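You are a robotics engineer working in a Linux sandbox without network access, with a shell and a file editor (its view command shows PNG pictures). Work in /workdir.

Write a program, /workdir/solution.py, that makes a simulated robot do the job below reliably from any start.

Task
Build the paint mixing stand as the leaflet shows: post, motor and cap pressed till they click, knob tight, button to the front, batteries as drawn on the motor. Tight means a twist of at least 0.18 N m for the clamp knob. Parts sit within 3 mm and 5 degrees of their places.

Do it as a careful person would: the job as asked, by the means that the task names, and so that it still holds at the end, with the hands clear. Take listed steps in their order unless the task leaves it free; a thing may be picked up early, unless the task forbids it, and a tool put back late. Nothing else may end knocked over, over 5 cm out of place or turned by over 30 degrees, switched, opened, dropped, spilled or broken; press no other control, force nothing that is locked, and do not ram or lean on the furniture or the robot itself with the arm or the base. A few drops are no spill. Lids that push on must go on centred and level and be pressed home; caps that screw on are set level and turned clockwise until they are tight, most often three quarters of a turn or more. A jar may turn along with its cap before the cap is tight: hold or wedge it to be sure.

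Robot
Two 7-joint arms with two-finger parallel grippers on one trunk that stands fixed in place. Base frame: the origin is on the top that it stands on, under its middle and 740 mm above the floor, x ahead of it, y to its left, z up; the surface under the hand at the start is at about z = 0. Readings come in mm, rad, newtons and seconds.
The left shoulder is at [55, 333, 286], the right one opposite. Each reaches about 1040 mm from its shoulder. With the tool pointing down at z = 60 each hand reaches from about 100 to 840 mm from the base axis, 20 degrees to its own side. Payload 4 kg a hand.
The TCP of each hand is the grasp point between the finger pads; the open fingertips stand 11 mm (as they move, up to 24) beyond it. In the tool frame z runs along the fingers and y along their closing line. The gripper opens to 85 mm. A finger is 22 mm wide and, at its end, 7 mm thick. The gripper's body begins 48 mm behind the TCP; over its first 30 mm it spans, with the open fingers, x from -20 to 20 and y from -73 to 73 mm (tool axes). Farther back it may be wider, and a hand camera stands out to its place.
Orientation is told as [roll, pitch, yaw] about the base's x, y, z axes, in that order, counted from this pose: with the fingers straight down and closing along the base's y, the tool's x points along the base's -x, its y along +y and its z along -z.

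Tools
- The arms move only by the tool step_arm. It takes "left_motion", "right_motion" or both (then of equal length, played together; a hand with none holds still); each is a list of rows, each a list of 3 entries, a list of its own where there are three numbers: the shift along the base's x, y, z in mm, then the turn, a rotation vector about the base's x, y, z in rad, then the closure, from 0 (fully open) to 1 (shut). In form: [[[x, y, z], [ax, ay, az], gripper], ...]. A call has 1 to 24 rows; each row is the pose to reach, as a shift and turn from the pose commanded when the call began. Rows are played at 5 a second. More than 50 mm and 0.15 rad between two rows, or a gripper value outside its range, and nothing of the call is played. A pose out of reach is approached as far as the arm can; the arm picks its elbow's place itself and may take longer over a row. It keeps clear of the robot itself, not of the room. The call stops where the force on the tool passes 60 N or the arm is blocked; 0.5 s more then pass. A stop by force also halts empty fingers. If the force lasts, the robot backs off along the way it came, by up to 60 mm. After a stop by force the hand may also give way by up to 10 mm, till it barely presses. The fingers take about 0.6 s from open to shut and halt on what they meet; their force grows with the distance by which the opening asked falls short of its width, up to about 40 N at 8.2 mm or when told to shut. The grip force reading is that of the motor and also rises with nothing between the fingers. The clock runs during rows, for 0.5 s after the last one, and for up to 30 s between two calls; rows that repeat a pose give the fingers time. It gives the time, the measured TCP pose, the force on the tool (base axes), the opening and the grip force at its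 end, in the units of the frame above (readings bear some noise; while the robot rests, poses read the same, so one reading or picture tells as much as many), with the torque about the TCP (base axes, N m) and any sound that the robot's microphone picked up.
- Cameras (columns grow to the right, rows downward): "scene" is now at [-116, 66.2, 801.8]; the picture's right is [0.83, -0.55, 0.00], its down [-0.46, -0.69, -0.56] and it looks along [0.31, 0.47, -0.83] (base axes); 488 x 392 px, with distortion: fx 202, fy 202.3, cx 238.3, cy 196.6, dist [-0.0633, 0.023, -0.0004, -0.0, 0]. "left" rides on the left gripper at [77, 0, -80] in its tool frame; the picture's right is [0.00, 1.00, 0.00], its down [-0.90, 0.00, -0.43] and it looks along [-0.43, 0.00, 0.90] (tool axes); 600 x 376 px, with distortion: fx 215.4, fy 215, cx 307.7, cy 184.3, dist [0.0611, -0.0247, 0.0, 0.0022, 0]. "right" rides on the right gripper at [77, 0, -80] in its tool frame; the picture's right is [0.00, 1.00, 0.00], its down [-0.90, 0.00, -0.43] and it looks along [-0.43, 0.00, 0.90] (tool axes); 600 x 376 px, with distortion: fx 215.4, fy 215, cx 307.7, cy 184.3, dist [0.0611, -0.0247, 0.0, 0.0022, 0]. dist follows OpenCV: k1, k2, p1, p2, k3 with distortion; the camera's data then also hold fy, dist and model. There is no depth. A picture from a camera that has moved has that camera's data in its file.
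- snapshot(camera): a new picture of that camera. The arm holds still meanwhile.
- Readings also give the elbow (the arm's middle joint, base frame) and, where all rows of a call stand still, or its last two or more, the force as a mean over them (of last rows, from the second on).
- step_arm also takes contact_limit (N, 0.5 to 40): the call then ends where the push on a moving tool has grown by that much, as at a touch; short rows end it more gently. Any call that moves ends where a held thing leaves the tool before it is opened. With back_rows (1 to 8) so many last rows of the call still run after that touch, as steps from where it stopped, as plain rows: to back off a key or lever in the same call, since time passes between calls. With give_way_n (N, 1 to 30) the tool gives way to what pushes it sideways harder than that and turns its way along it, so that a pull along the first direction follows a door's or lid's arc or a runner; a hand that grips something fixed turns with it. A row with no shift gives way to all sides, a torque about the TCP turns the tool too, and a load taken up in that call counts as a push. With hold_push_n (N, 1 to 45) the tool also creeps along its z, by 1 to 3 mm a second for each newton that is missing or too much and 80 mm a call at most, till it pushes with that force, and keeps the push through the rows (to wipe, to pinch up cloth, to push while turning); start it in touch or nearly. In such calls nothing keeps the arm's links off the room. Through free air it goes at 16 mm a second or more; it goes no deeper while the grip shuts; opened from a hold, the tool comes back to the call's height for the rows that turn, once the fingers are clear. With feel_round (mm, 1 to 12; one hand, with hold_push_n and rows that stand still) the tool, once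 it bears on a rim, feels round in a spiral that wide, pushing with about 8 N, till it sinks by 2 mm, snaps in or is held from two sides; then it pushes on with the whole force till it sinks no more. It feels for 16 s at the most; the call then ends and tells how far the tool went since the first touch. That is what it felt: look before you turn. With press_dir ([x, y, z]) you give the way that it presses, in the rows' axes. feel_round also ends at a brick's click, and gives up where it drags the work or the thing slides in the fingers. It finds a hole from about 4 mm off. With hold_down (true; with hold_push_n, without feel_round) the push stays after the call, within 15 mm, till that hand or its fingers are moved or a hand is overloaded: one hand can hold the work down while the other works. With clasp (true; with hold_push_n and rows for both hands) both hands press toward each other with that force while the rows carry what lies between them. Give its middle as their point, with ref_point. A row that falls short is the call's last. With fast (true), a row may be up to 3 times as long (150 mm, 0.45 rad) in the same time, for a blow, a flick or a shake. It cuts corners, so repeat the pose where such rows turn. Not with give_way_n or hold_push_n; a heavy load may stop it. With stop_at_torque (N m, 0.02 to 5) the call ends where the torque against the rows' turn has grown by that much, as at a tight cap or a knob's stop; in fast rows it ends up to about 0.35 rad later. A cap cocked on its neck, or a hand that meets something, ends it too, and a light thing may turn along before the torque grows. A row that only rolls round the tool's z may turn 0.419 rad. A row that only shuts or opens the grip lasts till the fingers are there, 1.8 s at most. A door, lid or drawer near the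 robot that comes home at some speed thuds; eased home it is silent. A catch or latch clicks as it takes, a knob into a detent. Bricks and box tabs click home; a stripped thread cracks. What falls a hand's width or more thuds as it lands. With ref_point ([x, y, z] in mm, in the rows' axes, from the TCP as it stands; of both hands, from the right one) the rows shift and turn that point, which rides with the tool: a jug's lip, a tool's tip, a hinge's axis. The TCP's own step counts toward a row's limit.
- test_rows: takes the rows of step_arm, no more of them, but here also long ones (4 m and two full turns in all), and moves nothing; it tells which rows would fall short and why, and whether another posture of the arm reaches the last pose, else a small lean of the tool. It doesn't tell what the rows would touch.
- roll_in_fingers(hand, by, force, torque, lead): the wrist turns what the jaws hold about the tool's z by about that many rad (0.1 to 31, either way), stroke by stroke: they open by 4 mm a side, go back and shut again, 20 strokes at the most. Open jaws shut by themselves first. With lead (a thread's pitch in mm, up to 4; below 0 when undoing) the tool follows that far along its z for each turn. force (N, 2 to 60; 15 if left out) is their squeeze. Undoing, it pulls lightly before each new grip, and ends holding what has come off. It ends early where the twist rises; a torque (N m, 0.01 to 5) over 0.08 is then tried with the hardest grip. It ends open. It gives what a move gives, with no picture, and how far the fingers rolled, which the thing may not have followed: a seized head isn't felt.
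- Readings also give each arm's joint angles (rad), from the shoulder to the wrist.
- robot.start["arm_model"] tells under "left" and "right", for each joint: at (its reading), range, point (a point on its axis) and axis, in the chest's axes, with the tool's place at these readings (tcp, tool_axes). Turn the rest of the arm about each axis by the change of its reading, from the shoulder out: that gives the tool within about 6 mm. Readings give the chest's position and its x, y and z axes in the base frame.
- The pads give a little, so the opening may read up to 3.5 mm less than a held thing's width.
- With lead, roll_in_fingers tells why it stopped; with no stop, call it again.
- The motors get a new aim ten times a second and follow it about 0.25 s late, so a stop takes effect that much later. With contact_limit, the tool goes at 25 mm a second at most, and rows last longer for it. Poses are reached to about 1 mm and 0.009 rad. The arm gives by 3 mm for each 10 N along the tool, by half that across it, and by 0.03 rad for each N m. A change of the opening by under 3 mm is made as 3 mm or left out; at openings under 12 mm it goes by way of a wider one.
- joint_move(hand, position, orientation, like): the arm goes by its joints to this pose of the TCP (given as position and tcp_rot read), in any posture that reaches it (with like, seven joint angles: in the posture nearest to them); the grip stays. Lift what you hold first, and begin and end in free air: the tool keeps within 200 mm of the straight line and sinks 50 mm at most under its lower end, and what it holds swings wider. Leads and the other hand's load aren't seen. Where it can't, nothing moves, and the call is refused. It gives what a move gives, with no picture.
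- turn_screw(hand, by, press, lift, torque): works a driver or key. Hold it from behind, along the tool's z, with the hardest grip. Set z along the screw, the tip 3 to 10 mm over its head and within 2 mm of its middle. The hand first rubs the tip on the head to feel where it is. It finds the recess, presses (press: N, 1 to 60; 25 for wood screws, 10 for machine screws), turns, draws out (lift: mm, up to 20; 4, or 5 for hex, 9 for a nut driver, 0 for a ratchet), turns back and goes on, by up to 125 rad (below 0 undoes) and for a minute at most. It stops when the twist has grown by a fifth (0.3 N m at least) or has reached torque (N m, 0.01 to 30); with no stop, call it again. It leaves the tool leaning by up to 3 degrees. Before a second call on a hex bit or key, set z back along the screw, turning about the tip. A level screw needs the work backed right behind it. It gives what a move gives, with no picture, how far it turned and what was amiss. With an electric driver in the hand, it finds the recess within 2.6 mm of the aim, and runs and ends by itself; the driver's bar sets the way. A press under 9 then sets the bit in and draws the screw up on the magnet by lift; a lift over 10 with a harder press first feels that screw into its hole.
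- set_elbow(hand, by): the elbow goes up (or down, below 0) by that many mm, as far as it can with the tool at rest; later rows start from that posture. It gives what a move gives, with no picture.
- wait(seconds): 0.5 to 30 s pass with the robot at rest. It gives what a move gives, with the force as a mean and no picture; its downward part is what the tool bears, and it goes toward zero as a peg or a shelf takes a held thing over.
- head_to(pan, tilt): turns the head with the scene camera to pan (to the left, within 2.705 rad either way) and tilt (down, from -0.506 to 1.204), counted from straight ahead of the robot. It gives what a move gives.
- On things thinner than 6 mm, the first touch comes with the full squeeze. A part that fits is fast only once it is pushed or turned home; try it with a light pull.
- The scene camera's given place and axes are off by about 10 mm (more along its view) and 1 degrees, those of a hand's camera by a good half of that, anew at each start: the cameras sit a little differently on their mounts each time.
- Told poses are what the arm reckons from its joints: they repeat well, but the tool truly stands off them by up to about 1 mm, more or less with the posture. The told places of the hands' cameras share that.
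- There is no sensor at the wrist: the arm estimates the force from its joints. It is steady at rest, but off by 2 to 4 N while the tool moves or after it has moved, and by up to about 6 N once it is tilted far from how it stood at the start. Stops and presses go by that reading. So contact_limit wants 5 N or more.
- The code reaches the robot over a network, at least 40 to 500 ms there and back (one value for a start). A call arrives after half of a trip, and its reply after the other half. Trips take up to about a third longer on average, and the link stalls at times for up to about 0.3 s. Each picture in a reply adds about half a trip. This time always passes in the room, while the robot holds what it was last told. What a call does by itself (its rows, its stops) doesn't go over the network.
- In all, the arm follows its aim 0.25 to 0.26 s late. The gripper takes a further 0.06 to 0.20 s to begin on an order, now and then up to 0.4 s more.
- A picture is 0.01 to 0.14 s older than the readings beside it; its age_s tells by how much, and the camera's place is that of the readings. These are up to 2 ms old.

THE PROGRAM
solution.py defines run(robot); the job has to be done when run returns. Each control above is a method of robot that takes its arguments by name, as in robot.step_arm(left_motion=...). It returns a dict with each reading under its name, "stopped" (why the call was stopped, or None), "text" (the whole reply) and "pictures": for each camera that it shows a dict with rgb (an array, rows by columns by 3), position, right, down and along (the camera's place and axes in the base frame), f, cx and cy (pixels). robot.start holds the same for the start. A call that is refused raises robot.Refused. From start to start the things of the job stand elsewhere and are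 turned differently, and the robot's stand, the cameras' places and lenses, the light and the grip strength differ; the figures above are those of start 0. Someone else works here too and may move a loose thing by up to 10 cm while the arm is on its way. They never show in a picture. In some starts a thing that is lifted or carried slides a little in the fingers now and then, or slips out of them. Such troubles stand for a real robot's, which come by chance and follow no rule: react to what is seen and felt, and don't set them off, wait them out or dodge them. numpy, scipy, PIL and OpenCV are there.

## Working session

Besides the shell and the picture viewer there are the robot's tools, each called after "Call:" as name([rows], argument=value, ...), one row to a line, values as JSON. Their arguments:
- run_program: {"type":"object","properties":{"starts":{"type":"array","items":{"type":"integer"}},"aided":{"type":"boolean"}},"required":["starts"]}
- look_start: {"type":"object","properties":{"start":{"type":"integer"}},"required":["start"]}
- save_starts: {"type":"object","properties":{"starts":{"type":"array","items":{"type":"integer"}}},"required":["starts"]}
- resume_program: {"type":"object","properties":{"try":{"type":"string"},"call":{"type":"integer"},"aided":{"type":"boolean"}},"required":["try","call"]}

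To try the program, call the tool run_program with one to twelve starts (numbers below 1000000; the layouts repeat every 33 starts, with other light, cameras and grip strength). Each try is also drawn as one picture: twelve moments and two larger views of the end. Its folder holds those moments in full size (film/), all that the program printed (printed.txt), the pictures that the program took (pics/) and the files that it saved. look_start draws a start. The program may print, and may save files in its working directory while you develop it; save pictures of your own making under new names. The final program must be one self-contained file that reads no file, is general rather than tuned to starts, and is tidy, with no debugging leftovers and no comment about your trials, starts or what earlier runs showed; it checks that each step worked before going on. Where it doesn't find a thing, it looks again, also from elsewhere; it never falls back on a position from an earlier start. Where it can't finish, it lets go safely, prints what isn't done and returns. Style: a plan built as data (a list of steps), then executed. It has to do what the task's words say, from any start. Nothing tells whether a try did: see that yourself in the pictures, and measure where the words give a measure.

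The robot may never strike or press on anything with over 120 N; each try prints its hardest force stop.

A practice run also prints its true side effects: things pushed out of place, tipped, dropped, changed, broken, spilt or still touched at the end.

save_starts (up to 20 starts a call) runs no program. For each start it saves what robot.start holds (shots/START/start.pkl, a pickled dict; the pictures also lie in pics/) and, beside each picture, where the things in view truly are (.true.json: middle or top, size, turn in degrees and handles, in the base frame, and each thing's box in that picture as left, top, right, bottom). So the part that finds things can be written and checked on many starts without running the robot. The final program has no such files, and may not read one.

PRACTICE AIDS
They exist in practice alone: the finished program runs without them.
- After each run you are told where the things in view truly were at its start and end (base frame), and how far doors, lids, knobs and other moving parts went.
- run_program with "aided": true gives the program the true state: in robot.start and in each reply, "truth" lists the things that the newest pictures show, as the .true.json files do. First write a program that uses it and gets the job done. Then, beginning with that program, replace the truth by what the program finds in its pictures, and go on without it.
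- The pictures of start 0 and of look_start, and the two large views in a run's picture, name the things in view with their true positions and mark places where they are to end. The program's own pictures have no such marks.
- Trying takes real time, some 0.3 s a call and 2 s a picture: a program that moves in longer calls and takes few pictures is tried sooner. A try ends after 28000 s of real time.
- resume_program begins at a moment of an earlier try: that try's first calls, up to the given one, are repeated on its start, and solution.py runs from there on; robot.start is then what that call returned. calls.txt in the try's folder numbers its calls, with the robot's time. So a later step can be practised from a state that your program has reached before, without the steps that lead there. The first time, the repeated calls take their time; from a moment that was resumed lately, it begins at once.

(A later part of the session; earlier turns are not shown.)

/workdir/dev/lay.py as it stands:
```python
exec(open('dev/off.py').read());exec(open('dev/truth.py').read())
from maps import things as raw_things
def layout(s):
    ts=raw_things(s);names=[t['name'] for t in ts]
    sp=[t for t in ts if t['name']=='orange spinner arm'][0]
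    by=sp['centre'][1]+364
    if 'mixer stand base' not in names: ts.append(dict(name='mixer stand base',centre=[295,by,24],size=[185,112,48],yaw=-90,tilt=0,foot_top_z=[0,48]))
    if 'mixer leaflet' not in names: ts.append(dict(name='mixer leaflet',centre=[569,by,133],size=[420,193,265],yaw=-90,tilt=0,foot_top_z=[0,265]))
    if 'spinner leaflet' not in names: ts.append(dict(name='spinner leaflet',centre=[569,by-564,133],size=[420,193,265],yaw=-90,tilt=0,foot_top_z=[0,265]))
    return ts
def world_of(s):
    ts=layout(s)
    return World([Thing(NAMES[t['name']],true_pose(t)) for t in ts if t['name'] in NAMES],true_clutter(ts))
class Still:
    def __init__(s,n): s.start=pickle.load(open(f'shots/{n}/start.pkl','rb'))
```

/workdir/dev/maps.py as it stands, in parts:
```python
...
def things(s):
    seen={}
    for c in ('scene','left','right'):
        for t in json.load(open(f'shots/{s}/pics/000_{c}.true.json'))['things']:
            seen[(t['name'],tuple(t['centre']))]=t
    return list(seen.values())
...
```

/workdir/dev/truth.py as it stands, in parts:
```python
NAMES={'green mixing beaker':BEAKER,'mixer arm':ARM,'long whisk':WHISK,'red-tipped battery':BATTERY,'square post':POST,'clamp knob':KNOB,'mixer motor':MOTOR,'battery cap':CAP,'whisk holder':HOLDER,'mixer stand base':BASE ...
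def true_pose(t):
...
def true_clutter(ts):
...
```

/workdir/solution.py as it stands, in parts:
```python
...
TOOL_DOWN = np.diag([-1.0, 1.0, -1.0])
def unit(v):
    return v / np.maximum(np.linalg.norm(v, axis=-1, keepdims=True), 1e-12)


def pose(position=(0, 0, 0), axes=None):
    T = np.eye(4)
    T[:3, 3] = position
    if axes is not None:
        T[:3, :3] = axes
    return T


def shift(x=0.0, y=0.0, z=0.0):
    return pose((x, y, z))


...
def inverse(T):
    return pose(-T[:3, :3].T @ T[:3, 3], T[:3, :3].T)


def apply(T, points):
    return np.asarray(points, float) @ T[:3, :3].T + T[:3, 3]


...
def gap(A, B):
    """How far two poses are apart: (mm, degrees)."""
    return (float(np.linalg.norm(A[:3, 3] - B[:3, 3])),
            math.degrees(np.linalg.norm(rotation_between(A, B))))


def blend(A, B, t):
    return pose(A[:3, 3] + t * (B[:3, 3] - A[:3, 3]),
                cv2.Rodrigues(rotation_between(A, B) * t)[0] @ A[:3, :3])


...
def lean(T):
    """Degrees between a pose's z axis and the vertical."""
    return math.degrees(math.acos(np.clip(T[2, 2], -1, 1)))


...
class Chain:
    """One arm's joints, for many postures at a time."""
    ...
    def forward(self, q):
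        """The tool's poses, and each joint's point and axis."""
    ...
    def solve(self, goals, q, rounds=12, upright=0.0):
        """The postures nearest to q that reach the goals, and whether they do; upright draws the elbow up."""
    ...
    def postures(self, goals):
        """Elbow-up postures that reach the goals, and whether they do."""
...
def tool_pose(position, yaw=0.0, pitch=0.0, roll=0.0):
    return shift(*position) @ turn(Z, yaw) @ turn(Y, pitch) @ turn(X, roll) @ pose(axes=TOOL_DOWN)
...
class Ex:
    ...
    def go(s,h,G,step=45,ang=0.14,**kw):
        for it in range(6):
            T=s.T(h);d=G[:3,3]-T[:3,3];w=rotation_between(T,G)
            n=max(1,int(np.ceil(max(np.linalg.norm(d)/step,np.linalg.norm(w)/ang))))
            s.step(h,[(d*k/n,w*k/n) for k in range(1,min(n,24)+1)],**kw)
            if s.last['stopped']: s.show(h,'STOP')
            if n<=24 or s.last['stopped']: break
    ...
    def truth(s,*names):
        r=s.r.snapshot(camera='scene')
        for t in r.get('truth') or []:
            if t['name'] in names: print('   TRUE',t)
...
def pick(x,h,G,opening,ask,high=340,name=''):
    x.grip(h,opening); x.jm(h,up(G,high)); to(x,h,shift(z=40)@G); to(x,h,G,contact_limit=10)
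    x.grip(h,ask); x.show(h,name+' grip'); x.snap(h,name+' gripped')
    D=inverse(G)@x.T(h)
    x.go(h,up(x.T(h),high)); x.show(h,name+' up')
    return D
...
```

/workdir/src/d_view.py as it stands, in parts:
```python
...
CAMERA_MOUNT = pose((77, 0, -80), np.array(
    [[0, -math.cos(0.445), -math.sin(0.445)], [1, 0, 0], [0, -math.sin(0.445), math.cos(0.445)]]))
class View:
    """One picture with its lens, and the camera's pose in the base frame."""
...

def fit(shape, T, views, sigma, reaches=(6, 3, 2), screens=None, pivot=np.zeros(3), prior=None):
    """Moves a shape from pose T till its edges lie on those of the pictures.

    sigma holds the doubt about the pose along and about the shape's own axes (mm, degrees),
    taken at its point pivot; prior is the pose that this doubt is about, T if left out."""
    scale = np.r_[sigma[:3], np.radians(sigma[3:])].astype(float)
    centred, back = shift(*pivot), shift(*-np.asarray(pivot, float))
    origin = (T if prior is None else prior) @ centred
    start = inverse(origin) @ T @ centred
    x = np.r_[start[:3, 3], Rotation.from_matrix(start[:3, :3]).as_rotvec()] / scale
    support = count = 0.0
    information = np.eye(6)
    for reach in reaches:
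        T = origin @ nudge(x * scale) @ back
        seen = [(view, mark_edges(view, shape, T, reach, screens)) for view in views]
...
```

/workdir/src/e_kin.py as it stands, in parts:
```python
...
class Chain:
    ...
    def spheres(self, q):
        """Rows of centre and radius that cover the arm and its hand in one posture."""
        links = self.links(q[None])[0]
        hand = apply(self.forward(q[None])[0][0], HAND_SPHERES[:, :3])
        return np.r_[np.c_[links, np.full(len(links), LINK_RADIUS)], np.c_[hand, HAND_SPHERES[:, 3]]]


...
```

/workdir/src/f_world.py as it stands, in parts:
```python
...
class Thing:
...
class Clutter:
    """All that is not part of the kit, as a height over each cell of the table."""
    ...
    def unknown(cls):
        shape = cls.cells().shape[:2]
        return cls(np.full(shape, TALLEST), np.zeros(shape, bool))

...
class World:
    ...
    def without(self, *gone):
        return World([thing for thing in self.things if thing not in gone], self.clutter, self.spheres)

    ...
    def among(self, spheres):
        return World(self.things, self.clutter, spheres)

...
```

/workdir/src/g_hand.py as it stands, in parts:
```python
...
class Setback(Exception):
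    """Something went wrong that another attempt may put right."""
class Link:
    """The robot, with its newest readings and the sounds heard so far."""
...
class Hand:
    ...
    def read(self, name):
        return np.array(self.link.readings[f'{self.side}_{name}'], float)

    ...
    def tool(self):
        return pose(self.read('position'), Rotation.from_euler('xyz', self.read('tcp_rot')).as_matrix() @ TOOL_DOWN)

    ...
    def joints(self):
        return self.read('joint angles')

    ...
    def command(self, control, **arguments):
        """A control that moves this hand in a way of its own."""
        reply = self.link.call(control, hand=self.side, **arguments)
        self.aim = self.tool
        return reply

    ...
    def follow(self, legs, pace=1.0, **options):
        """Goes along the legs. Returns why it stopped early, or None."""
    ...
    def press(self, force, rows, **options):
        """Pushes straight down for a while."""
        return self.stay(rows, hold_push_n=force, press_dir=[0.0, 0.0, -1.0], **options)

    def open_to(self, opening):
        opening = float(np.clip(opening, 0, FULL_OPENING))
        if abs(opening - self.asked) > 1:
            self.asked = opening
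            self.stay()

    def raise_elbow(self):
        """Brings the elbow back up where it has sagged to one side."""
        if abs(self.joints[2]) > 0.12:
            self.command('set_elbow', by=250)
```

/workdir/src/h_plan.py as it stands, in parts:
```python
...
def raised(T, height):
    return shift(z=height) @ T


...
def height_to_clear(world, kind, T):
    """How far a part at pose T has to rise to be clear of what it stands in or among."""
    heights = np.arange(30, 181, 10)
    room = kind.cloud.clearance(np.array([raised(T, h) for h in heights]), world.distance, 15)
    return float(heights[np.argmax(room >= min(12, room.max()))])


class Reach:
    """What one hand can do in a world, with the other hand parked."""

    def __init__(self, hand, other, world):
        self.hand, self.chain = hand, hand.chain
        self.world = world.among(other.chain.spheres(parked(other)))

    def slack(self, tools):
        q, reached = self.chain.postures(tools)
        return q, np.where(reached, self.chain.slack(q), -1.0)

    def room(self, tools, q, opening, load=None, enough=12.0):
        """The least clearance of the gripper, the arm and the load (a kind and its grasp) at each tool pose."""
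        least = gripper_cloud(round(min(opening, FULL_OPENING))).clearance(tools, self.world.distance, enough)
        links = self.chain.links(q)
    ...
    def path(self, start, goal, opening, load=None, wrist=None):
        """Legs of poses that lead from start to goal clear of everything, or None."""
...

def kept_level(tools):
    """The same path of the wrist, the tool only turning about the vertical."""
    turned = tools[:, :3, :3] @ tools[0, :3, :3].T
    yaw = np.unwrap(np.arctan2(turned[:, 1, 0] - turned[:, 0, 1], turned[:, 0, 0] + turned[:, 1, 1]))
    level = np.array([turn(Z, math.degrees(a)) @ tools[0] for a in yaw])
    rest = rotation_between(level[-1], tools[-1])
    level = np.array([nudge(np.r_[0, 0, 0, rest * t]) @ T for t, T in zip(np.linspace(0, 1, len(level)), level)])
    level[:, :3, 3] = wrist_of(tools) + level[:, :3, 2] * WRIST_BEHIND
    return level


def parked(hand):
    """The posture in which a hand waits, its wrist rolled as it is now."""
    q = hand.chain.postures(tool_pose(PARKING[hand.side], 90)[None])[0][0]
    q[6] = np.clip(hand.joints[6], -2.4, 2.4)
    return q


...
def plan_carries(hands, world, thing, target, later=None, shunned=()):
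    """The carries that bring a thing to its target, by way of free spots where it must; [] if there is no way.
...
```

```bash
cd /workdir && python - <<'E'
s=open('src/h_plan.py').read()
s=s.replace('''    """What one hand can do in a world, with the other hand parked."""

    def __init__(self, hand, other, world):
        self.hand, self.chain = hand, hand.chain
        self.world = world.among(other.chain.spheres(parked(other)))
''','''    """What one hand can do in a world, the other hand being parked or in the posture given."""

    def __init__(self, hand, other, world, posture=None):
        self.hand, self.chain = hand, hand.chain
        self.world = world.among(other.chain.spheres(parked(other) if posture is None else posture))
''')
s=s.replace('''def kept_level(''','''def vantages(point, distance):
    """Poses of the tool whose camera has a point in the clear part of its picture."""
    tools = np.array([tool_pose((0, 0, 0), yaw, pitch) for yaw in range(0, 360, 30) for pitch in (-28, -14, 0, 18)])
    cameras = tools @ CAMERA_MOUNT
    sights = unit(cameras[:, :3, 2] - 0.25 * cameras[:, :3, 1])
    tools[:, :3, 3] = point - distance * sights - cameras[:, :3, 3]
    return tools, sights


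def kept_level(''')
open('src/h_plan.py','w').write(s)
s=open('src/d_view.py').read()
s=s.replace("pivot=np.zeros(3), prior=None","frame=np.eye(4), prior=None")
s=s.replace('''    sigma holds the doubt about the pose along and about the shape's own axes (mm, degrees),
    taken at its point pivot; prior is the pose that this doubt is about, T if left out."""''','''    sigma holds the doubt about the pose (mm, degrees) along and about the axes of frame, a pose
    in the shape's own frame; prior is the pose that this doubt is about, T if left out."""''')
s=s.replace("centred, back = shift(*pivot), shift(*-np.asarray(pivot, float))","centred, back = frame, inverse(frame)")
open('src/d_view.py','w').write(s)
E
cat > src/y_job.py <<'E'
# ----------------------------------------------------------------------------
# The job
# ----------------------------------------------------------------------------

@dataclass
class Step:
    """A part, and its seat on the part of an earlier step. Entry is how far over the seat it first meets a rim."""
    name: str
    kind: Kind
    parent: str
    seat: np.ndarray
    entry: float
    push: float = 0.0
    finish: str = ''


PLAN = [
    Step('post', POST, 'base', shift(-60, 0, 18), entry=30, push=22, finish='click'),
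    Step('beaker', BEAKER, 'base', shift(40, 0, 18), entry=8),
    Step('arm', ARM, 'base', shift(-9.7, 0, 128), entry=26),
    Step('knob', KNOB, 'post', shift(0, 0, 130.3), entry=6, push=5, finish='tighten'),
    Step('whisk', WHISK, 'arm', shift(49.5, 0, -97.5), entry=118),
    Step('motor', MOTOR, 'arm', shift(49.5, 0, 14.3), entry=12, push=22, finish='click'),
    Step('left battery', BATTERY, 'motor', shift(-9, 0, 70), entry=32),
    Step('right battery', BATTERY, 'motor', shift(9, 0, 118.3) @ INVERTED, entry=32),
    Step('cap', CAP, 'motor', shift(0, 0, 93.8), entry=24, push=22, finish='click'),
]

SURVEY = {'left': [((120, 640, 320), 180), ((400, 560, 320), 270), ((430, 300, 320), 180), ((310, 330, 320), 90),
                   ((230, 120, 320), 150)],
          'right': [((400, -150, 320), 90), ((200, -60, 320), 180), ((380, 50, 320), 270), ((300, 150, 320), 0)]}
ATTEMPTS = 5


class Job:
    def __init__(self, robot):
        self.link = Link(robot)
        self.hands = [Hand(self.link, 'left'), Hand(self.link, 'right')]
        self.eyes = Eyes(self.link, self.hands)
        self.world = World([], Clutter.unknown())
        self.built = {}

    # Getting about

    def other(self, hand):
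        return self.hands[1 - self.hands.index(hand)]

    def reach(self, hand):
        return Reach(hand, self.other(hand), self.world.without(hand.load))

    def park(self, hand):
        goal = hand.chain.forward(parked(hand)[None])[0][0]
        if gap(hand.tool, goal)[0] > 30:
            other = self.other(hand)
            self.go_by(Reach(hand, other, self.world, other.joints), goal, FULL_OPENING)

    def travel(self, hand, goal, opening=None):
        self.park(self.other(hand))
        self.go_by(self.reach(hand), goal, hand.asked if opening is None else opening)

    def go_by(self, reach, goal, opening):
        hand = reach.hand
        hand.raise_elbow()
        load = hand.load and (hand.load.kind, hand.grasp)
        legs = reach.path(hand.aim, goal, max(opening, hand.opening), load, hand.joints[6])
        if legs is None:
            raise Setback(f'the {hand.side} hand has no clear path')
        pace = 0.5 if load and load[0].level else 1.0
        self.expect_free(hand.follow(legs[:1], pace))
        hand.asked = opening
        self.expect_free(hand.follow(legs[1:], pace))
        hand.raise_elbow()
        if gap(hand.tool, goal)[0] > 8:
            raise Setback(f'the {hand.side} hand fell short')

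    @staticmethod
    def expect_free(stopped):
        if stopped:
            raise Setback(f'a move was stopped: {stopped}')

    def look_at(self, hand, point, distance, earlier=()):
        """A picture of a point, from a side as unlike the earlier views as the hand can reach."""
        tools, sights = vantages(point, distance)
        reach = self.reach(hand)
        q, slack = reach.slack(tools)
        merit = np.where((slack > 0.2) & (reach.room(tools, q, FULL_OPENING, enough=25) > 20), 0.0, -np.inf)
        merit -= 0.08 * np.abs(q - hand.joints).max(1)
        for view in earlier:
            merit -= 0.25 / (0.1 + np.linalg.norm(sights - unit(point - view.camera[:3, 3]), axis=1))
            merit -= 0.3 * np.maximum(tools[:, :3, 1] @ view.camera[:3, 0], 0)
        for k in np.argsort(-merit)[:min(3, np.isfinite(merit).sum())]:
            if reach.path(hand.aim, tools[k], FULL_OPENING, None, hand.joints[6]):
                self.travel(hand, tools[k], FULL_OPENING)
                return self.eyes.snap(hand)
        return None

    # Finding the kit

    def survey(self):
        views = []
        for hand in self.hands:
            for position, yaw in SURVEY[hand.side]:
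                self.travel(hand, tool_pose(position, yaw, 5), FULL_OPENING)
                views.append(self.eyes.snap(hand))
        self.world = self.eyes.read_table(views)
        base = self.built['base'] = next(thing for thing in self.world.things if thing.kind is BASE)
        base.fitted = True
        close = []
        for hand in self.hands[::-1]:
            mine = []
            for _ in range(4):
                mine += filter(None, [self.look_at(hand, base.middle, 270, mine)])
            close += mine

    # Carrying

    def take(self, carry, thing):
        hand, grip = carry.hand, carry.grip
        thing.pose = carry.pick.tool @ inverse(grip.tool)
        way_in = inverse(carry.pick.tool) @ carry.pick.stand_off
        self.travel(hand, carry.pick.stand_off, carry.pick.opening)
        self.eyes.refit(hand, thing, self.world)
        self.expect_free(hand.go(thing.pose @ grip.tool @ blend(np.eye(4), way_in, 0.4)))
        self.eyes.refit(hand, thing, self.world)
        self.expect_free(hand.go(thing.pose @ grip.tool, contact_limit=9))
        hand.open_to(grip.width - thing.kind.squeeze)
        if abs(hand.opening - grip.width) > 4:
            raise Setback(f'the grip on the {thing.kind.name} reads {hand.opening:.1f} mm')
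        height = height_to_clear(self.world.without(thing), thing.kind, thing.pose)
        hand.load, hand.grasp = thing, inverse(grip.tool)
        self.expect_free(hand.go(raised(hand.aim, height), 0.5))
        self.eyes.refit_load(hand, self.world)

    def release(self, hand, hold):
        thing, hand.load = hand.load, None
        thing.pose = hand.tool @ hand.grasp
        hand.open_to(hold.opening)
        self.expect_free(hand.go(hand.aim @ inverse(hold.tool) @ hold.stand_off, 0.6))

    def bring_over(self, hand, goal):
        height = height_to_clear(self.world.without(hand.load), hand.load.kind, goal)
        self.travel(hand, raised(goal, height) @ inverse(hand.grasp))

    def put_down(self, carry):
        hand, thing = carry.hand, carry.hand.load
        goal = carry.place.tool @ inverse(carry.grip.tool)
        self.bring_over(hand, goal)
        self.eyes.refit_load(hand, self.world)
        self.expect_free(hand.go(raised(goal, 6) @ inverse(hand.grasp), 0.5))
        hand.go(raised(goal, -1.5) @ inverse(hand.grasp), 0.04, contact_limit=5)
        self.release(hand, carry.place)
        thing.pose = goal
        self.eyes.refit(hand, thing, self.world)

    def seat_of(self, step):
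        return self.built[step.parent].pose @ step.seat

    def insert(self, carry, step):
        hand, thing = carry.hand, carry.hand.load
        spin = inverse(self.seat_of(step)) @ carry.place.tool @ inverse(carry.grip.tool)

        def tool_at(height):
            return raised(self.seat_of(step) @ spin, height) @ inverse(hand.grasp)

        def proud():
            return hand.tool[2, 3] - tool_at(0)[2, 3]

        self.bring_over(hand, self.seat_of(step) @ spin)
        for height in (step.entry + 35, step.entry + 6):
            self.expect_free(hand.go(tool_at(height), 0.5))
            self.eyes.refit_load(hand, self.world)
            self.eyes.refit(hand, self.built[step.parent], self.world)
        self.expect_free(hand.go(tool_at(step.entry + 3), 0.2))
        heard = len(self.link.sounds)
        hand.go(tool_at(-2), 0.1, contact_limit=6)
        print('   proud', proud(), 'off', hand.tool[:2, 3] - tool_at(0)[:2, 3])
        if proud() > 4 and step.finish != 'tighten':
            hand.press(max(step.push, 8), 5, feel_round=4)
            print('   proud', proud(), 'off', hand.tool[:2, 3] - tool_at(0)[:2, 3])
        if step.push:
            hand.press(step.push, 15)
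            print('   proud', proud(), 'off', hand.tool[:2, 3] - tool_at(0)[:2, 3])
        self.eyes.snap(hand)
        if step.finish == 'tighten':
            for _ in range(8):
                reply = hand.command('roll_in_fingers', by=8, force=20, torque=0.35, lead=1.0)
                if 'torque' in (reply['stopped'] or ''):
                    break
            hand.asked = hand.opening
        self.release(hand, carry.place)
        self.eyes.refit(hand, thing, self.world)

    def do(self, step):
        loose = [thing for thing in self.world.things if thing.kind is step.kind and not thing.fitted]
        thing = max(loose, key=lambda thing: thing.pose[2, 2] * self.seat_of(step)[2, 2])
        while True:
            carries = plan_carries(self.hands, self.world, thing, self.seat_of(step))
            print(step.name, [(c.hand.side, round(180 - lean(c.pick.tool)), round(180 - lean(c.place.tool)), round(c.merit, 1)) for c in carries])
            if not carries:
                raise Setback(f'there is no way to bring the {step.name} to its place')
            self.take(carries[0], thing)
            if len(carries) == 1:
                break
            self.put_down(carries[0])
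        self.insert(carries[0], step)
        thing.fitted = True
        self.built[step.name] = thing
E
cat > dev/aided.py <<'E'
import pickle, os, traceback
np.set_printoptions(suppress=True,linewidth=200,precision=2)
_call=Link.call
def call(self,control,**a):
    r=_call(self,control,**a); self.n=getattr(self,'n',0)+1
    side=a.get('hand') or a.get('camera') or ('left' if 'left_motion' in a else 'right')
    opt={k:v for k,v in a.items() if 'motion' not in k and k not in('hand','camera','press_dir')}
    rows=a.get(side+'_motion')
    extra=[t for t in r['text'].split('\n') if t and not t.startswith(('time','left_','right_','chest','head','truth'))]
    if control!='snapshot' and (VERBOSE or opt or r['stopped']):
        l=self.readings
        print(f"#{self.n} t{l['time']:.0f} {control} {side[0]} {len(rows) if rows else ''} {opt or ''}",np.array(l[side+'_position']),np.round(np.degrees(l[side+'_tcp_rot']),1),'F',np.array(l[side+'_ft_force']),'w',l[side+'_width'],l[side+'_finger_force'],'q',np.array(l[side+'_joint angles']),extra)
    return r
Link.call=call
SHOTS=[]
def record(link,hands,hand,tag=''):
    r=link.call('snapshot',camera=hand.side); d=dict(r['pictures'][hand.side]); d['hand']=hand.side
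    d['tag']=f"{link.n} {tag}"; d['tools']={h.side:h.tool for h in hands}; d['widths']={h.side:h.opening for h in hands}; d['joints']={h.side:h.joints for h in hands}
    d['truth']=r.get('truth'); d['load']=hand.load and (hand.load.kind.name,hand.grasp)
    d['things']=[(t.kind.name,t.pose.copy(),t.fitted) for t in JOB.world.things]
    SHOTS.append(d); return d
class Eyes:
    def __init__(s,link,hands): s.link,s.hands=link,hands
    def snap(s,hand,tag=''):
        d=record(s.link,s.hands,hand,tag)
        v=View(d,pose(d['position'],np.c_[d['right'],d['down'],d['along']]),hand.side,hand.tool,hand.opening); v.truth=d['truth']; return v
    def read_table(s,views):
        ts=list({(t['name'],tuple(t['centre'])):t for v in views for t in v.truth}.values())
        print(sorted(t['name'] for t in ts))
        return World([Thing(NAMES[t['name']],true_pose(t)) for t in ts if t['name'] in NAMES],true_clutter(ts))
    def refit(s,hand,thing,world):
        v=s.snap(hand,'see '+thing.kind.name)
        c=[t for t in v.truth if NAMES.get(t['name']) is thing.kind]
        if not c: print('   not in truth',thing.kind.name); return
        t=min(c,key=lambda t:np.linalg.norm(t['centre']-thing.middle)); print('   TRUE',t['name'],t['centre'],t['yaw'],t['tilt'],t['foot_top_z'],'believed',thing.middle)
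        T=true_pose(t)
        if t['tilt']<8 and thing.fitted or thing.kind in(WHISK,) or t['tilt']>170 or t['tilt']<8: T=shift(*(np.array(t['centre'])-thing.middle)*[1,1,thing.fitted and thing.kind is not BASE])@thing.pose if thing.kind.symmetry>4 else T
        thing.pose=min((T@sp for sp in thing.kind.spins),key=lambda P:gap(P,thing.pose)[1])
    def refit_load(s,hand,world):
        v=s.snap(hand,'held '+hand.load.kind.name)
        c=[t for t in v.truth if NAMES.get(t['name']) is hand.load.kind];m=apply(hand.tool@hand.grasp,hand.load.kind.middle)
        if c: t=min(c,key=lambda t:np.linalg.norm(t['centre']-m)); print('   HELD',t['name'],t['centre'],t['yaw'],t['tilt'],'believed',m)
KINDS={k.name:k for k in NAMES.values()}
def checkpoint(job,name):
    st=dict(n=job.link.n,things=[(t.kind.name,t.pose,t.fitted) for t in job.world.things],built={k:job.world.things.index(t) for k,t in job.built.items()},clutter=(job.world.clutter.heights,job.world.clutter.bare),asked=[h.asked for h in job.hands],model=job.link.readings['arm_model'],mounts=getattr(job.eyes,'mounts',None))
    pickle.dump(st,open(f'ck_{name}.pkl','wb')); print('CHECKPOINT',name,job.link.n)
def restore(robot,path):
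    st=pickle.load(open(path,'rb')); robot.start['arm_model']=st['model']
    job=Job(robot); job.link.n=st['n']; job.world=World([Thing(KINDS[k],T,f) for k,T,f in st['things']],Clutter(*st['clutter']))
    job.built={k:job.world.things[i] for k,i in st['built'].items()}
    for h,a in zip(job.hands,st['asked']): h.asked=a
    if st['mounts']: job.eyes.mounts=st['mounts']
    return job
def run(robot):
    global JOB
    try:
        JOB=job=restore(robot,RESUME) if RESUME else Job(robot)
        if not RESUME: job.survey()
        for step in PLAN[:LAST]:
            if step.name in job.built: continue
            checkpoint(job,step.name.replace(' ','_')); job.do(step)
    except Exception: traceback.print_exc(file=__import__('sys').stdout)
    finally: pickle.dump(SHOTS,open('shots.pkl','wb'))
E
cat > dev/mk.sh <<'E'
#!/bin/bash
# mk.sh "python settings"
cd /workdir; (cat src/[a-y]_*.py dev/truth.py dev/aided.py; echo "VERBOSE=False;RESUME=None;LAST=99"; echo "$1") > solution.py
E
chmod +x dev/mk.sh; dev/mk.sh "VERBOSE=True"
cat > dev/fake.py <<'E'
import sys;sys.path[:0]=['dev']
exec(open('solution.py').read())
import json,time
from maps import things as raw_things
exec(open('dev/lay.py').read().split('raw_things\n',1)[1])
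class Fake:
    class Refused(Exception): pass
    def __init__(s,n):
        s.start=pickle.load(open(f'shots/{n}/start.pkl','rb'));s.r={k:v for k,v in s.start.items()};s.r['stopped']=None;s.ts=layout(n)
        chest=pose(s.start['chest position']);s.ch={h:Chain(s.start['arm_model'][h],chest) for h in('left','right')}
        s.T={h:pose(s.r[h+'_position'],Rotation.from_euler('xyz',s.r[h+'_tcp_rot']).as_matrix()@TOOL_DOWN) for h in s.ch};s.r['text']='';s.worst=9
    def track(s,h,T):
        q,ok=s.ch[h].solve(T[None],np.array([s.r[h+'_joint angles']]),8);s.T[h]=T
        room=np.minimum(q-s.ch[h].low,s.ch[h].high-q).min()
        if not ok[0] or room<0.0: print('!!! LIMIT',h,q,T[:3,3])
        s.r[h+'_joint angles']=q[0];s.r[h+'_position']=T[:3,3];s.r[h+'_tcp_rot']=Rotation.from_matrix(T[:3,:3]@TOOL_DOWN).as_euler('xyz')
    def step_arm(s,**a):
        h='left' if 'left_motion' in a else 'right';A=P=s.T[h];assert 0<len(a[h+'_motion'])<=24
        for d,w,g in a[h+'_motion']:
            T=pose(A[:3,3]+d,cv2.Rodrigues(np.array(w))[0]@A[:3,:3]);mm,dg=gap(P,T);assert mm<=50 and dg<=8.59,(mm,dg);P=T;s.track(h,T);s.r['time']+=0.2
        s.r['time']+=0.8;s.r[h+'_width']=max(85*(1-g),WIDTH.get(h,0));return dict(s.r)
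    def set_elbow(s,hand,by):
        q=s.ch[hand].postures(s.T[hand][None])[0][0];q[6]+=round((s.r[hand+'_joint angles'][6]-q[6])/2/math.pi)*2*math.pi;s.r[hand+'_joint angles']=q;s.r['time']+=2;return dict(s.r)
    def roll_in_fingers(s,**a): return dict(s.r,stopped='torque')
    def snapshot(s,camera):
        d=dict(s.start['pictures'][camera]);C=s.T[camera]@CAMERA_MOUNT;d.update(position=C[:3,3],right=C[:3,0],down=C[:3,1],along=C[:3,2]);s.r['time']+=.5
        return dict(s.r,pictures={camera:d},truth=s.ts)
WIDTH={}
_take=Job.take
def take(self,c,t): WIDTH[c.hand.side]=c.grip.width;_take(self,c,t)
Job.take=take
Eyes.refit=lambda *a:None;Eyes.refit_load=lambda *a:None;checkpoint=lambda *a:None
Link.call=lambda self,c,**a:(setattr(self,'n',getattr(self,'n',0)+1),_call(self,c,**a))[1]
for n in eval(sys.argv[1]):
    f=Fake(n);t0=time.time();SHOTS.clear();WIDTH.clear();run(f);print('START',n,'time',f.r['time'],'calls',JOB.link.n,'cpu',time.time()-t0,flush=True)
E
export OMP_NUM_THREADS=1 OPENBLAS_NUM_THREADS=1; python dev/fake.py "[22,1]"; rm -f shots.pkl
```

```text
['battery cap', 'blue spinner arm', 'canvas peg', 'canvas peg', 'clamp knob', 'green mixing beaker', 'long whisk', 'mixer arm', 'mixer leaflet', 'mixer motor', 'mixer stand base', 'orange spinner arm', 'red-tipped battery', 'red-tipped battery', 'spinner leaflet', 'square post', 'whisk holder']
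post [('left', 24, 24, np.float64(2.6))]
   proud -1.999999988333343 off [0. 0.]
   proud -1.999999988333343 off [0. 0.]
beaker [('right', 15, 15, np.float64(3.1))]
   proud -1.9999999869999954 off [0. 0.]
arm [('right', 15, 15, np.float64(3.0))]
   proud -1.9999999896666623 off [0. 0.]
knob [('left', 0, 0, np.float64(3.1))]
   proud -1.9999999890000026 off [0. 0.]
   proud -1.9999999890000026 off [0. 0.]
whisk [('right', 12, 12, np.float64(2.5))]
   proud -1.9999999863333358 off [0. 0.]
motor [('right', 0, 0, np.float64(3.2))]
   proud -1.9999999915000046 off [0. 0.]
   proud -1.9999999915000046 off [0. 0.]
left battery [('left', 15, 15, np.float64(2.9))]
   proud -1.9999999876666834 off [0. 0.]
right battery [('right', 30, 30, np.float64(2.5))]
   proud -1.9999999876666834 off [0. 0.]
cap [('left', 0, 0, np.float64(2.1))]
   proud -1.9999999854999828 off [0. 0.]
   proud -1.9999999854999828 off [0. 0.]
START 22 time 511.39999999999037 calls 239 cpu 7.621156692504883
['battery cap', 'blue spinner arm', 'canvas peg', 'clamp knob', 'green mixing beaker', 'long whisk', 'mixer arm', 'mixer leaflet', 'mixer motor', 'mixer stand base', 'orange spinner arm', 'red-tipped battery', 'red-tipped battery', 'spinner leaflet', 'square post', 'whisk holder']
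post [('left', 12, 12, np.float64(3.1))]
   proud -1.999999988333343 off [0. 0.]
   proud -1.999999988333343 off [0. 0.]
beaker [('left', 0, 0, np.float64(3.3))]
   proud -1.9999999869999954 off [0. 0.]
arm [('right', 15, 15, np.float64(2.9))]
   proud -1.9999999896666623 off [0. 0.]
knob [('left', 0, 0, np.float64(2.6))]
   proud -1.9999999890000026 off [0. 0.]
   proud -1.9999999890000026 off [0. 0.]
whisk [('right', 12, 12, np.float64(2.5))]
   proud -1.9999999863333358 off [0. 0.]
motor [('right', 1, 1, np.float64(2.8)), ('left', 29, 70, np.float64(2.2)), ('right', 0, 0, np.float64(2.7))]
motor [('left', 29, 70, np.float64(2.2)), ('left', 0, 0, np.float64(3.2))]
motor [('left', 0, 0, np.float64(3.2))]
   proud -1.9999999915000046 off [0. 0.]
   proud -1.9999999915000046 off [0. 0.]
left battery [('left', 0, 0, np.float64(3.0))]
   proud -1.9999999876666834 off [0. 0.]
right battery [('right', 30, 30, np.float64(2.4))]
   proud -1.9999999876666834 off [0. 0.]
cap [('left', 0, 0, np.float64(2.1))]
   proud -1.9999999854999828 off [0. 0.]
   proud -1.9999999854999828 off [0. 0.]
START 1 time 546.5999999999939 calls 258 cpu 32.87253665924072
```

```bash
cd /workdir && rm -f ck_*.pkl; dev/mk.sh "VERBOSE=True;LAST=6"
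```

```text
(no output)
```

Call:
run_program(starts=[22], aided=true)

```text
start 22: the program ran to its end; ended at 271 s after 164 calls; force stops 0; side effects: none; picture: runs/012_start22/film.png
truly, at the start (base frame, mm): green mixing beaker middle [400.0, 130.0, 39.0], turned 86.0 degrees; mixer arm middle [134.0, 185.0, 10.0], turned -95.0 degrees; long whisk middle [327.0, -137.0, 101.0], turned -102.0 degrees; red-tipped battery middle [316.0, 281.0, 25.0], turned -168.0 degrees; red-tipped battery middle [338.0, -86.0, 31.0], turned -102.0 degrees; square post middle [402.0, 283.0, 68.0], turned -126.0 degrees; clamp knob middle [349.0, 369.0, 10.0], turned -92.0 degrees; mixer motor middle [244.0, 281.0, 51.0], turned -85.0 degrees; battery cap middle [131.0, -83.0, 12.0], turned 113.0 degrees; whisk holder middle [337.0, -91.0, 74.0], turned -102.0 degrees; mixer leaflet middle [549.0, 91.0, 133.0], turned -89.0 degrees; orange spinner arm middle [335.0, -240.0, 13.0], turned 0.0 degrees; mixer stand base middle [295.0, 124.0, 24.0], turned -90.0 degrees; blue spinner arm middle [335.0, -305.0, 13.0], turned 0.0 degrees; canvas peg middle [185.0, -240.0, 15.0], turned -90.0 degrees; canvas peg middle [185.0, -295.0, 15.0], turned -90.0 degrees
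truly, at the end (base frame, mm): green mixing beaker middle [295.0, 84.0, 57.0], turned 75.0 degrees; mixer arm middle [391.0, 203.0, 8.0], turned -72.0 degrees; long whisk middle [327.0, -137.0, 101.0], turned -102.0 degrees; red-tipped battery middle [316.0, 281.0, 25.0], turned -168.0 degrees; red-tipped battery middle [338.0, -86.0, 31.0], turned -102.0 degrees; square post middle [229.0, 189.0, 34.0], turned 177.0 degrees; clamp knob middle [349.0, 369.0, 10.0], turned -92.0 degrees; mixer motor middle [244.0, 281.0, 51.0], turned -85.0 degrees; battery cap middle [131.0, -83.0, 12.0], turned 113.0 degrees; mixer stand base middle [295.0, 124.0, 24.0], turned -90.0 degrees; mixer leaflet middle [549.0, 91.0, 133.0], turned -89.0 degrees; whisk holder middle [337.0, -91.0, 74.0], turned -102.0 degrees; orange spinner arm middle [335.0, -240.0, 13.0], turned 0.0 degrees; canvas peg middle [185.0, -240.0, 15.0], turned -90.0 degrees
n about the tool's z of: [3.142, -4.014]"]
   HELD mixer arm [134.0, 185.0, 41.0] -95.0 0 believed [134.02 184.28  40.77]
#152 t260 step_arm r 16  [295.6 127.9 186.5] [  0.2  14.8 -90.2] F [-0.9 -0.8 -0.8] w 42.0 43.9 q [ 1.1   0.46  0.12  1.72 -0.27  0.77  0.75] ["right joints allow a turn about the tool's z of: [4.538, -3.491]"]
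#153 t262 step_arm r 4  [294.9 128.3 217.9] [  0.2  14.8 -90.2] F [-0.8  0.1 -3.5] w 42.0 44.9 q [ 1.13  0.42  0.16  1.67 -0.27  0.86  0.73] ["right joints allow a turn about the tool's z of: [4.363, -3.491]"]
   HELD mixer arm [295.0, 134.0, 200.0] -90.0 1 believed [294.98 133.97 199.73]
   TRUE mixer stand base [295.0, 124.0, 24.0] -90.0 0 [0.0, 48.0] believed [295. 124.  24.]
#156 t264 step_arm r 3  [294.7 128.3 188.1] [  0.1  15.3 -90.2] F [ 0.2 -0.2 -1.3] w 42.0 44.6 q [ 1.11  0.45  0.14  1.72 -0.29  0.77  0.77] ["right joints allow a turn about the tool's z of: [4.538, -3.491]"]
   HELD mixer arm [295.0, 134.0, 171.0] -90.0 0 believed [294.76 134.13 169.98]
   TRUE mixer stand base [295.0, 124.0, 24.0] -90.0 0 [0.0, 48.0] believed [295. 124.  24.]
#159 t265 step_arm r 2  [295.2 127.7 185.7] [  0.1  15.3 -90.2] F [-0.3  0.2 -1.5] w 42.0 45.0 q [ 1.1   0.45  0.13  1.73 -0.29  0.76  0.77] ["right joints allow a turn about the tool's z of: [4.538, -3.491]"]
#160 t268 step_arm r 9 {'contact_limit': 6} [294.9 128.4 154. ] [  0.1  14.9 -89.9] F [-0.7  0.4 -0.6] w 42.0 45.2 q [ 1.09  0.5   0.11  1.76 -0.31  0.68  0.8 ] ["right joints allow a turn about the tool's z of: [4.538, -3.491]"]
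   proud -2.40287852709659 off [-0.1   0.43]
#162 t269 step_arm r 2  [295.  128.1 154.2] [  0.1  14.9 -89.9] F [-1.   0.4 -0.1] w 55.9 0.0 q [ 1.09  0.5   0.11  1.76 -0.31  0.68  0.8 ] ["right joints allow a turn about the tool's z of: [4.538, -3.491]"]
#163 t271 step_arm r 5  [294.3 108.5 227.1] [  0.1  15.  -89.9] F [ 0.8  0.1 -1.6] w 55.9 0.1 q [ 1.08  0.37  0.13  1.71 -0.26  0.86  0.75] ["right joints allow a turn about the tool's z of: [4.538, -3.491]"]
   TRUE mixer arm [391.0, 203.0, 8.0] -72.0 177 [-6.0, 22.0] believed [294.93 134.1  135.84]
CHECKPOINT knob 164
knob []
Traceback (most recent call last):
  File "solution.py", line 1468, in run
    checkpoint(job,step.name.replace(' ','_')); job.do(step)
                                                ~~~~~~^^^^^^
  File "solution.py", line 1377, in do
    raise Setback(f'there is no way to bring the {step.name} to its place')
<run_path>.Setback: there is no way to bring the knob to its place
```

```bash
cd /workdir; sed -e 's/\["[a-z]* joints allow[^]]*\]"\(, \)\?/[/' runs/012_start22/printed.txt | cut -c1-260 | sed -n '1,12p;75,135p'; wc -l solution.py; ls runs/012_start22
```

```text
#1 t1 set_elbow r  {'by': 250} [ 359.  -113.5  357.7] [ 0.   0.  -0.1] F [0.  0.  0.1] w 85.2 0.0 q [ 0.25  0.16 -0.45  1.54  0.07  1.46  2.44] ['right hand out of reach, approached as far as the arm can: row 1']
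#2 t4 step_arm r 14  [ 319.7 -600.   390.3] [  0.1   0.3 -88.7] F [ 0.8 -1.3 -0.1] w 85.2 0.0 q [-0.62  0.14  0.23  1.44 -0.04  1.57  2.44] []
#3 t6 set_elbow r  {'by': 250} [ 319.8 -600.   390.3] [  0.    0.2 -88.7] F [ 0.8 -1.4 -0.2] w 85.2 0.0 q [-0.62  0.14  0.23  1.44 -0.04  1.57  2.44] ['right hand out of reach, approached as far as the arm can: row 1']
#4 t8 set_elbow l  {'by': 250} [389.6 243.3 376.6] [0.  0.2 0. ] F [ 0.6  0.3 -0.4] w 85.2 0.0 q [ 2.19 -0.14  1.82  1.59  0.13  1.52  2.77] ['left hand out of reach, approached as far as the arm can: row 1']
#5 t11 step_arm l 14  [338.2 506.3 348.1] [-1.7  2.  90. ] F [-1.1 -0.5 -0.6] w 85.2 0.0 q [ 1.55 -0.03  2.19  1.71 -0.02  1.41  2.21] []
#6 t15 step_arm l 14  [120.3 640.2 320.3] [   0.1    5.  -179.8] F [ 0.9 -0.4  0.4] w 85.2 0.1 q [ 0.97  0.    2.51  1.82 -0.09  1.32  1.55] []
#7 t16 set_elbow l  {'by': 250} [120.6 640.  319.9] [   0.1    4.9 -180. ] F [ 0.7 -0.3  0.5] w 85.2 0.1 q [ 0.98  0.    2.51  1.82 -0.09  1.32  1.55] ['left hand out of reach, approached as far as the arm can: row 1']
#9 t17 set_elbow l  {'by': 250} [120.6 640.  319.9] [   0.1    4.9 -180. ] F [ 0.7 -0.4  0.5] w 85.2 0.2 q [ 0.98  0.    2.51  1.82 -0.09  1.32  1.55] ['left hand out of reach, approached as far as the arm can: row 1']
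#10 t21 step_arm l 14  [400.1 559.4 320.3] [  0.    5.  -89.9] F [-0.6 -0.4  0.7] w 85.2 0.0 q [ 2.01 -0.25  2.45  1.6   0.24  1.32 -1.17] []
#11 t22 set_elbow l  {'by': 250} [399.6 559.7 320.4] [  0.1   5.  -90. ] F [-0.8 -0.2  0.6] w 85.2 0.0 q [ 2.   -0.25  2.45  1.6   0.24  1.32 -1.16] ['left hand out of reach, approached as far as the arm can: row 1']
#13 t23 set_elbow l  {'by': 250} [399.6 559.7 320.3] [  0.1   5.  -90. ] F [-0.9 -0.2  0.7] w 85.2 0.0 q [ 2.   -0.25  2.45  1.6   0.24  1.32 -1.16] ['left hand out of reach, approached as far as the arm can: row 1']
#14 t26 step_arm l 14  [429.5 300.9 319.6] [  -0.1    5.  -180. ] F [-0.8 -0.1  0.2] w 85.2 0.0 q [ 2.15 -0.16  1.97  1.75  0.17  1.25 -0.23] []
#89 t156 step_arm l 20  [368.6 306.6 207.6] [ -0.3 -23.8 -35.9] F [1.6 1.3 1.2] w 28.4 0.1 q [ 0.68 -0.09  0.88  2.38 -0.45  0.58 -1.95] []
#90 t157 set_elbow l  {'by': 250} [369.  306.5 208.1] [ -0.2 -23.9 -36. ] F [1.6 1.3 1.1] w 28.4 0.1 q [ 0.68 -0.09  0.88  2.38 -0.45  0.58 -1.96] ['left hand out of reach, approached as far as the arm can: row 1']
   TRUE square post [402.0, 283.0, 68.0] -126.0 0 [0.0, 136.0] believed [402. 283.  68.]
#92 t158 step_arm l 3  [383.6 297.2 167. ] [  0.2 -24.1 -36.1] F [-0.6 -0.1  0.8] w 28.4 0.1 q [ 0.64  0.12  0.92  2.44 -0.91  0.53 -1.47] []
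   TRUE square post [402.0, 283.0, 68.0] -126.0 0 [0.0, 136.0] believed [402. 283.  68.]
#94 t160 step_arm l 3 {'contact_limit': 9} [393.2 289.2 139.2] [  0.2 -24.1 -36.1] F [2.2 0.4 0.9] w 28.4 0.1 q [ 0.55  0.25  0.84  2.47 -1.2   0.54 -1.19] []
#95 t162 step_arm l 2  [393.2 289.2 139.4] [  0.1 -24.2 -36.1] F [2.1 0.1 1.1] w 13.9 44.5 q [ 0.55  0.24  0.84  2.47 -1.2   0.54 -1.19] []
#96 t163 step_arm l 3  [393.8 290.1 169.3] [  0.1 -24.1 -36. ] F [ 1.4 -0.5 -1.7] w 13.9 44.6 q [ 0.66  0.13  0.91  2.42 -0.91  0.54 -1.52] []
   HELD square post [403.0, 283.0, 98.0] -126.0 1 believed [402.48 283.97  97.64]
#98 t164 set_elbow l  {'by': 250} [393.8 289.7 169.4] [  0.2 -24.1 -36.1] F [ 1.  -0.4 -1.6] w 13.9 44.6 q [ 0.66  0.13  0.9   2.42 -0.9   0.54 -1.52] ['left hand out of reach, approached as far as the arm can: row 1']
#99 t166 step_arm l 6  [393.5 289.2 320.3] [  0.2 -24.  -36.1] F [ 0.6  1.1 -2. ] w 13.9 44.7 q [ 0.61 -0.22  0.61  2.06 -0.15  0.92 -2.44] []
#100 t170 step_arm l 17  [329.7 212.9 301.5] [   1.2   -2.7 -153. ] F [ 0.5 -1.1 -2.1] w 13.9 45.2 q [ 0.95 -0.02  0.59  1.9  -0.04  1.28 -0.82] []
#101 t175 step_arm l 22  [294.9 173.8 207.4] [ -0.2 -24.   90.3] F [ 0.2 -1.2 -2.3] w 13.9 44.2 q [1.17 0.3  0.37 1.97 0.2  1.2  0.67] []
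#102 t176 set_elbow l  {'by': 250} [295.  173.7 207.9] [ -0.2 -24.   90.3] F [ 0.1 -1.2 -2.5] w 13.9 44.9 q [1.17 0.3  0.37 1.97 0.2  1.2  0.67] ['left hand out of reach, approached as far as the arm can: row 1']
#103 t178 step_arm l 3  [295.1 173.  222.6] [  0.2 -23.9  89.7] F [-1.  -0.2 -3.3] w 13.9 44.2 q [1.16 0.28 0.36 1.94 0.2  1.25 0.69] []
   HELD square post [296.0, 183.0, 151.0] -1.0 1 believed [294.87 183.41 150.91]
   TRUE mixer stand base [295.0, 124.0, 24.0] -90.0 0 [0.0, 48.0] believed [295. 124.  24.]
#106 t179 step_arm l 3  [295.3 173.1 193.6] [  0.2 -23.9  89.7] F [-1.   0.4 -1.4] w 13.9 44.5 q [1.15 0.33 0.36 1.99 0.19 1.16 0.68] []
   HELD square post [296.0, 183.0, 122.0] -1.0 1 believed [295.07 183.51 121.91]
   TRUE mixer stand base [295.0, 124.0, 24.0] -90.0 0 [0.0, 48.0] believed [295. 124.  24.]
#109 t181 step_arm l 2  [295.1 173.5 190.8] [  0.2 -24.   89.7] F [-0.8  0.6 -1.4] w 13.9 44.5 q [1.15 0.33 0.35 1.99 0.19 1.15 0.68] []
#110 t182 step_arm l 10 {'contact_limit': 6} [295.  173.7 187.2] [  0.2 -24.   89.7] F [-1.   0.4  0.5] w 13.9 45.1 q [1.15 0.34 0.35 2.   0.19 1.14 0.67] ["stopped in row 4 (left hand): the force on the tool changed by as much as was asked; the commanded pose
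   proud 29.524933532249122 off [0.   0.24]
#111 t199 step_arm l 5 {'hold_push_n': 22, 'feel_round': 4} [297.1 174.7 185.5] [  0.1 -24.5  88.6] F [-1.7  0.6  7.1] w 13.9 44.5 q [1.13 0.34 0.32 2.   0.21 1.13 0.67] ['the left tool went since the first touch: [1.9, 1.3, -1.7]']
   proud 27.824933532249133 off [2.1  1.24]
#112 t203 step_arm l 15 {'hold_push_n': 22} [297.  173.3 185.4] [ -0.2 -24.5  88.8] F [-1.6  2.4 20.3] w 13.9 45.4 q [1.13 0.34 0.32 2.   0.21 1.13 0.66] []
   proud 27.72493353224914 off [ 2.   -0.16]
#114 t205 step_arm l 2  [297.1 173.4 185.3] [ -0.3 -24.4  88.8] F [-0.7  0.6 -1.7] w 28.4 0.3 q [1.13 0.34 0.32 2.   0.21 1.13 0.66] []
#115 t207 step_arm l 5  [295.3 143.3 244.9] [  0.2 -23.9  88.1] F [-0.5  1.1 -0.4] w 28.4 0.1 q [1.15 0.29 0.29 1.83 0.2  1.35 0.67] []
   TRUE square post [229.0, 189.0, 34.0] 177.0 117 [-12.0, 79.0] believed [297.51 184.49 113.82]
CHECKPOINT beaker 116
beaker [('right', 15, 15, np.float64(3.1))]
#117 t208 set_elbow l  {'by': 250} [295.3 143.2 244.8] [  0.2 -23.9  88.1] F [-0.2  0.9 -0.7] w 28.4 0.0 q [1.15 0.29 0.29 1.83 0.2  1.35 0.67] ['left hand out of reach, approached as far as the arm can: row 1']
#118 t214 step_arm l 21  [149.8 689.9 389.6] [   0.2   -0.2 -141.8] F [ 0.7 -1.  -1. ] w 84.8 0.1 q [-0.38  0.23  1.23  1.47 -0.22  1.59  0.93] []
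#119 t215 set_elbow l  {'by': 250} [150.2 689.8 389.8] [   0.    -0.2 -141.8] F [ 0.7 -1.7 -1.2] w 84.8 0.0 q [-0.55  0.17  0.96  1.47 -0.14  1.57  0.83] ['left hand out of reach, approached as far as the arm can: row 1']
#120 t216 set_elbow r  {'by': 250} [ 319.7 -599.7  389.8] [   0.    -0.3 -135.4] F [ 1.  -0.7  0.6] w 85.2 0.2 q [-0.27  0.15  0.65  1.46 -0.09  1.57  1.69] ['right hand out of reach, approached as far as the arm can: row 1']
#121 t221 step_arm r 22  [377.6 131.8 327.4] [ -0.1 -14.9  -4. ] F [-0.7 -2.4 -1.8] w 71.2 0.2 q [ 1.02  0.53 -0.14  1.11  0.32  1.41  1.9 ] []
#122 t223 step_arm r 6  [377.7 132.  147.7] [  0.  -14.8  -4. ] F [-0.4 -2.  -0.3] w 71.2 0.0 q [ 1.04  0.67 -0.1   1.47  0.38  0.94  1.74] []
   TRUE green mixing beaker [400.0, 130.0, 39.0] 86.0 0 [0.0, 78.0] believed [400. 130.  39.]
#124 t224 step_arm r 3  [389.4 130.6 103.9] [  0.  -14.8  -4.1] F [-2.  -2.5  0.7] w 71.2 0.1 q [ 1.02  0.74 -0.09  1.5   0.4   0.84  1.72] []
   TRUE green mixing beaker [400.0, 130.0, 39.0] 86.0 0 [0.0, 78.0] believed [400. 130.  39.]
#126 t226 step_arm r 3 {'contact_limit': 9} [396.5 130.5  75.2] [  0.1 -15.3  -4. ] F [-0.3 -1.5 -1.1] w 71.2 0.0 q [ 1.04  0.79 -0.05  1.52  0.41  0.77  1.72] []
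#127 t228 step_arm r 2  [396.8 130.   76.1] [  0.2 -15.3  -4.1] F [-0.7 -2.3  1.7] w 57.1 13.9 q [ 1.03  0.78 -0.05  1.52  0.41  0.77  1.72] []
#128 t229 step_arm r 3  [397.1 130.3 105.8] [  0.1 -15.2  -4.1] F [-0.2 -0.7 -2.2] w 57.1 13.8 q [ 1.02  0.74 -0.07  1.49  0.39  0.84  1.74] []
   HELD green mixing beaker [400.0, 130.0, 68.0] 86.0 0 believed [400.29 130.15  69.48]
#130 t232 step_arm r 12  [396.6 129.7 330.5] [  0.1 -15.2  -4.1] F [-1.5 -1.5 -1.8] w 57.1 13.8 q [ 1.    0.55 -0.13  1.08  0.31  1.42  1.93] []
#131 t236 step_arm r 18  [292.1  84.5 122.6] [ -0.3 -14.9 -14.6] F [-2.  -1.5 -0.4] w 57.1 13.6 q [ 1.17  0.59 -0.08  1.73  0.41  0.85  1.37] []
#132 t238 step_arm r 3  [292.1  84.8 136.1] [  0.  -14.8 -15. ] F [-0.6 -1.  -2.7] w 57.1 13.5 q [ 1.16  0.57 -0.09  1.72  0.4   0.88  1.38] []
   HELD green mixing beaker [295.0, 84.0, 99.0] 75.0 0 believed [294.9   84.05  99.76]
   TRUE mixer stand base [295.0, 124.0, 24.0] -90.0 0 [0.0, 48.0] believed [295. 124.  24.]
#135 t239 step_arm r 3  [291.7  84.3 107. ] [  0.  -14.9 -15. ] F [-1.5 -2.  -0.7] w 57.1 13.3 q [ 1.19  0.61 -0.05  1.75  0.41  0.8   1.36] []
   HELD green mixing beaker [294.0, 83.0, 70.0] 75.0 0 believed [294.57  83.53  70.66]
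   TRUE mixer stand base [295.0, 124.0, 24.0] -90.0 0 [0.0, 48.0] believed [295. 124.  24.]
#138 t241 step_arm r 2  [292.   84.5 105. ] [  0.  -14.8 -15. ] F [-1.8 -2.3 -0.7] w 57.1 13.3 q [ 1.19  0.62 -0.05  1.75  0.41  0.79  1.36] []
#139 t242 step_arm r 5 {'contact_limit': 6} [292.2  85.3  94.2] [  0.2 -15.4 -15.1] F [-3.  -2.7  3.8] w 57.1 14.3 q [ 1.21  0.64 -0.04  1.76  0.42  0.76  1.33] []
   proud 0.867517549382427 off [0.13 0.51]
#141 t244 step_arm r 2  [292.3  85.3  94.2] [  0.2 -15.3 -15.1] F [-1.9 -1.8  0. ] w 71.2 0.2 q [ 1.21  0.64 -0.04  1.76  0.42  0.76  1.33] []
#142 t246 step_arm r 5  [272.8  90.1 164. ] [  0.2 -15.3 -15.1] F [-1.1 -0.9 -1.2] w 71.2 0.1 q [ 1.22  0.52 -0.08  1.69  0.38  0.95  1.36] []
   TRUE green mixing beaker [295.0, 84.0, 57.0] 75.0 0 [18.0, 96.0] believed [295.42  84.58  57.89]
CHECKPOINT arm 143
arm [('right', 15, 15, np.float64(3.0))]
1472 solution.py
calls.txt
ck_arm.pkl
ck_beaker.pkl
ck_knob.pkl
ck_post.pkl
film
film.png
pics
printed.txt
shots.pkl
solution.py
```

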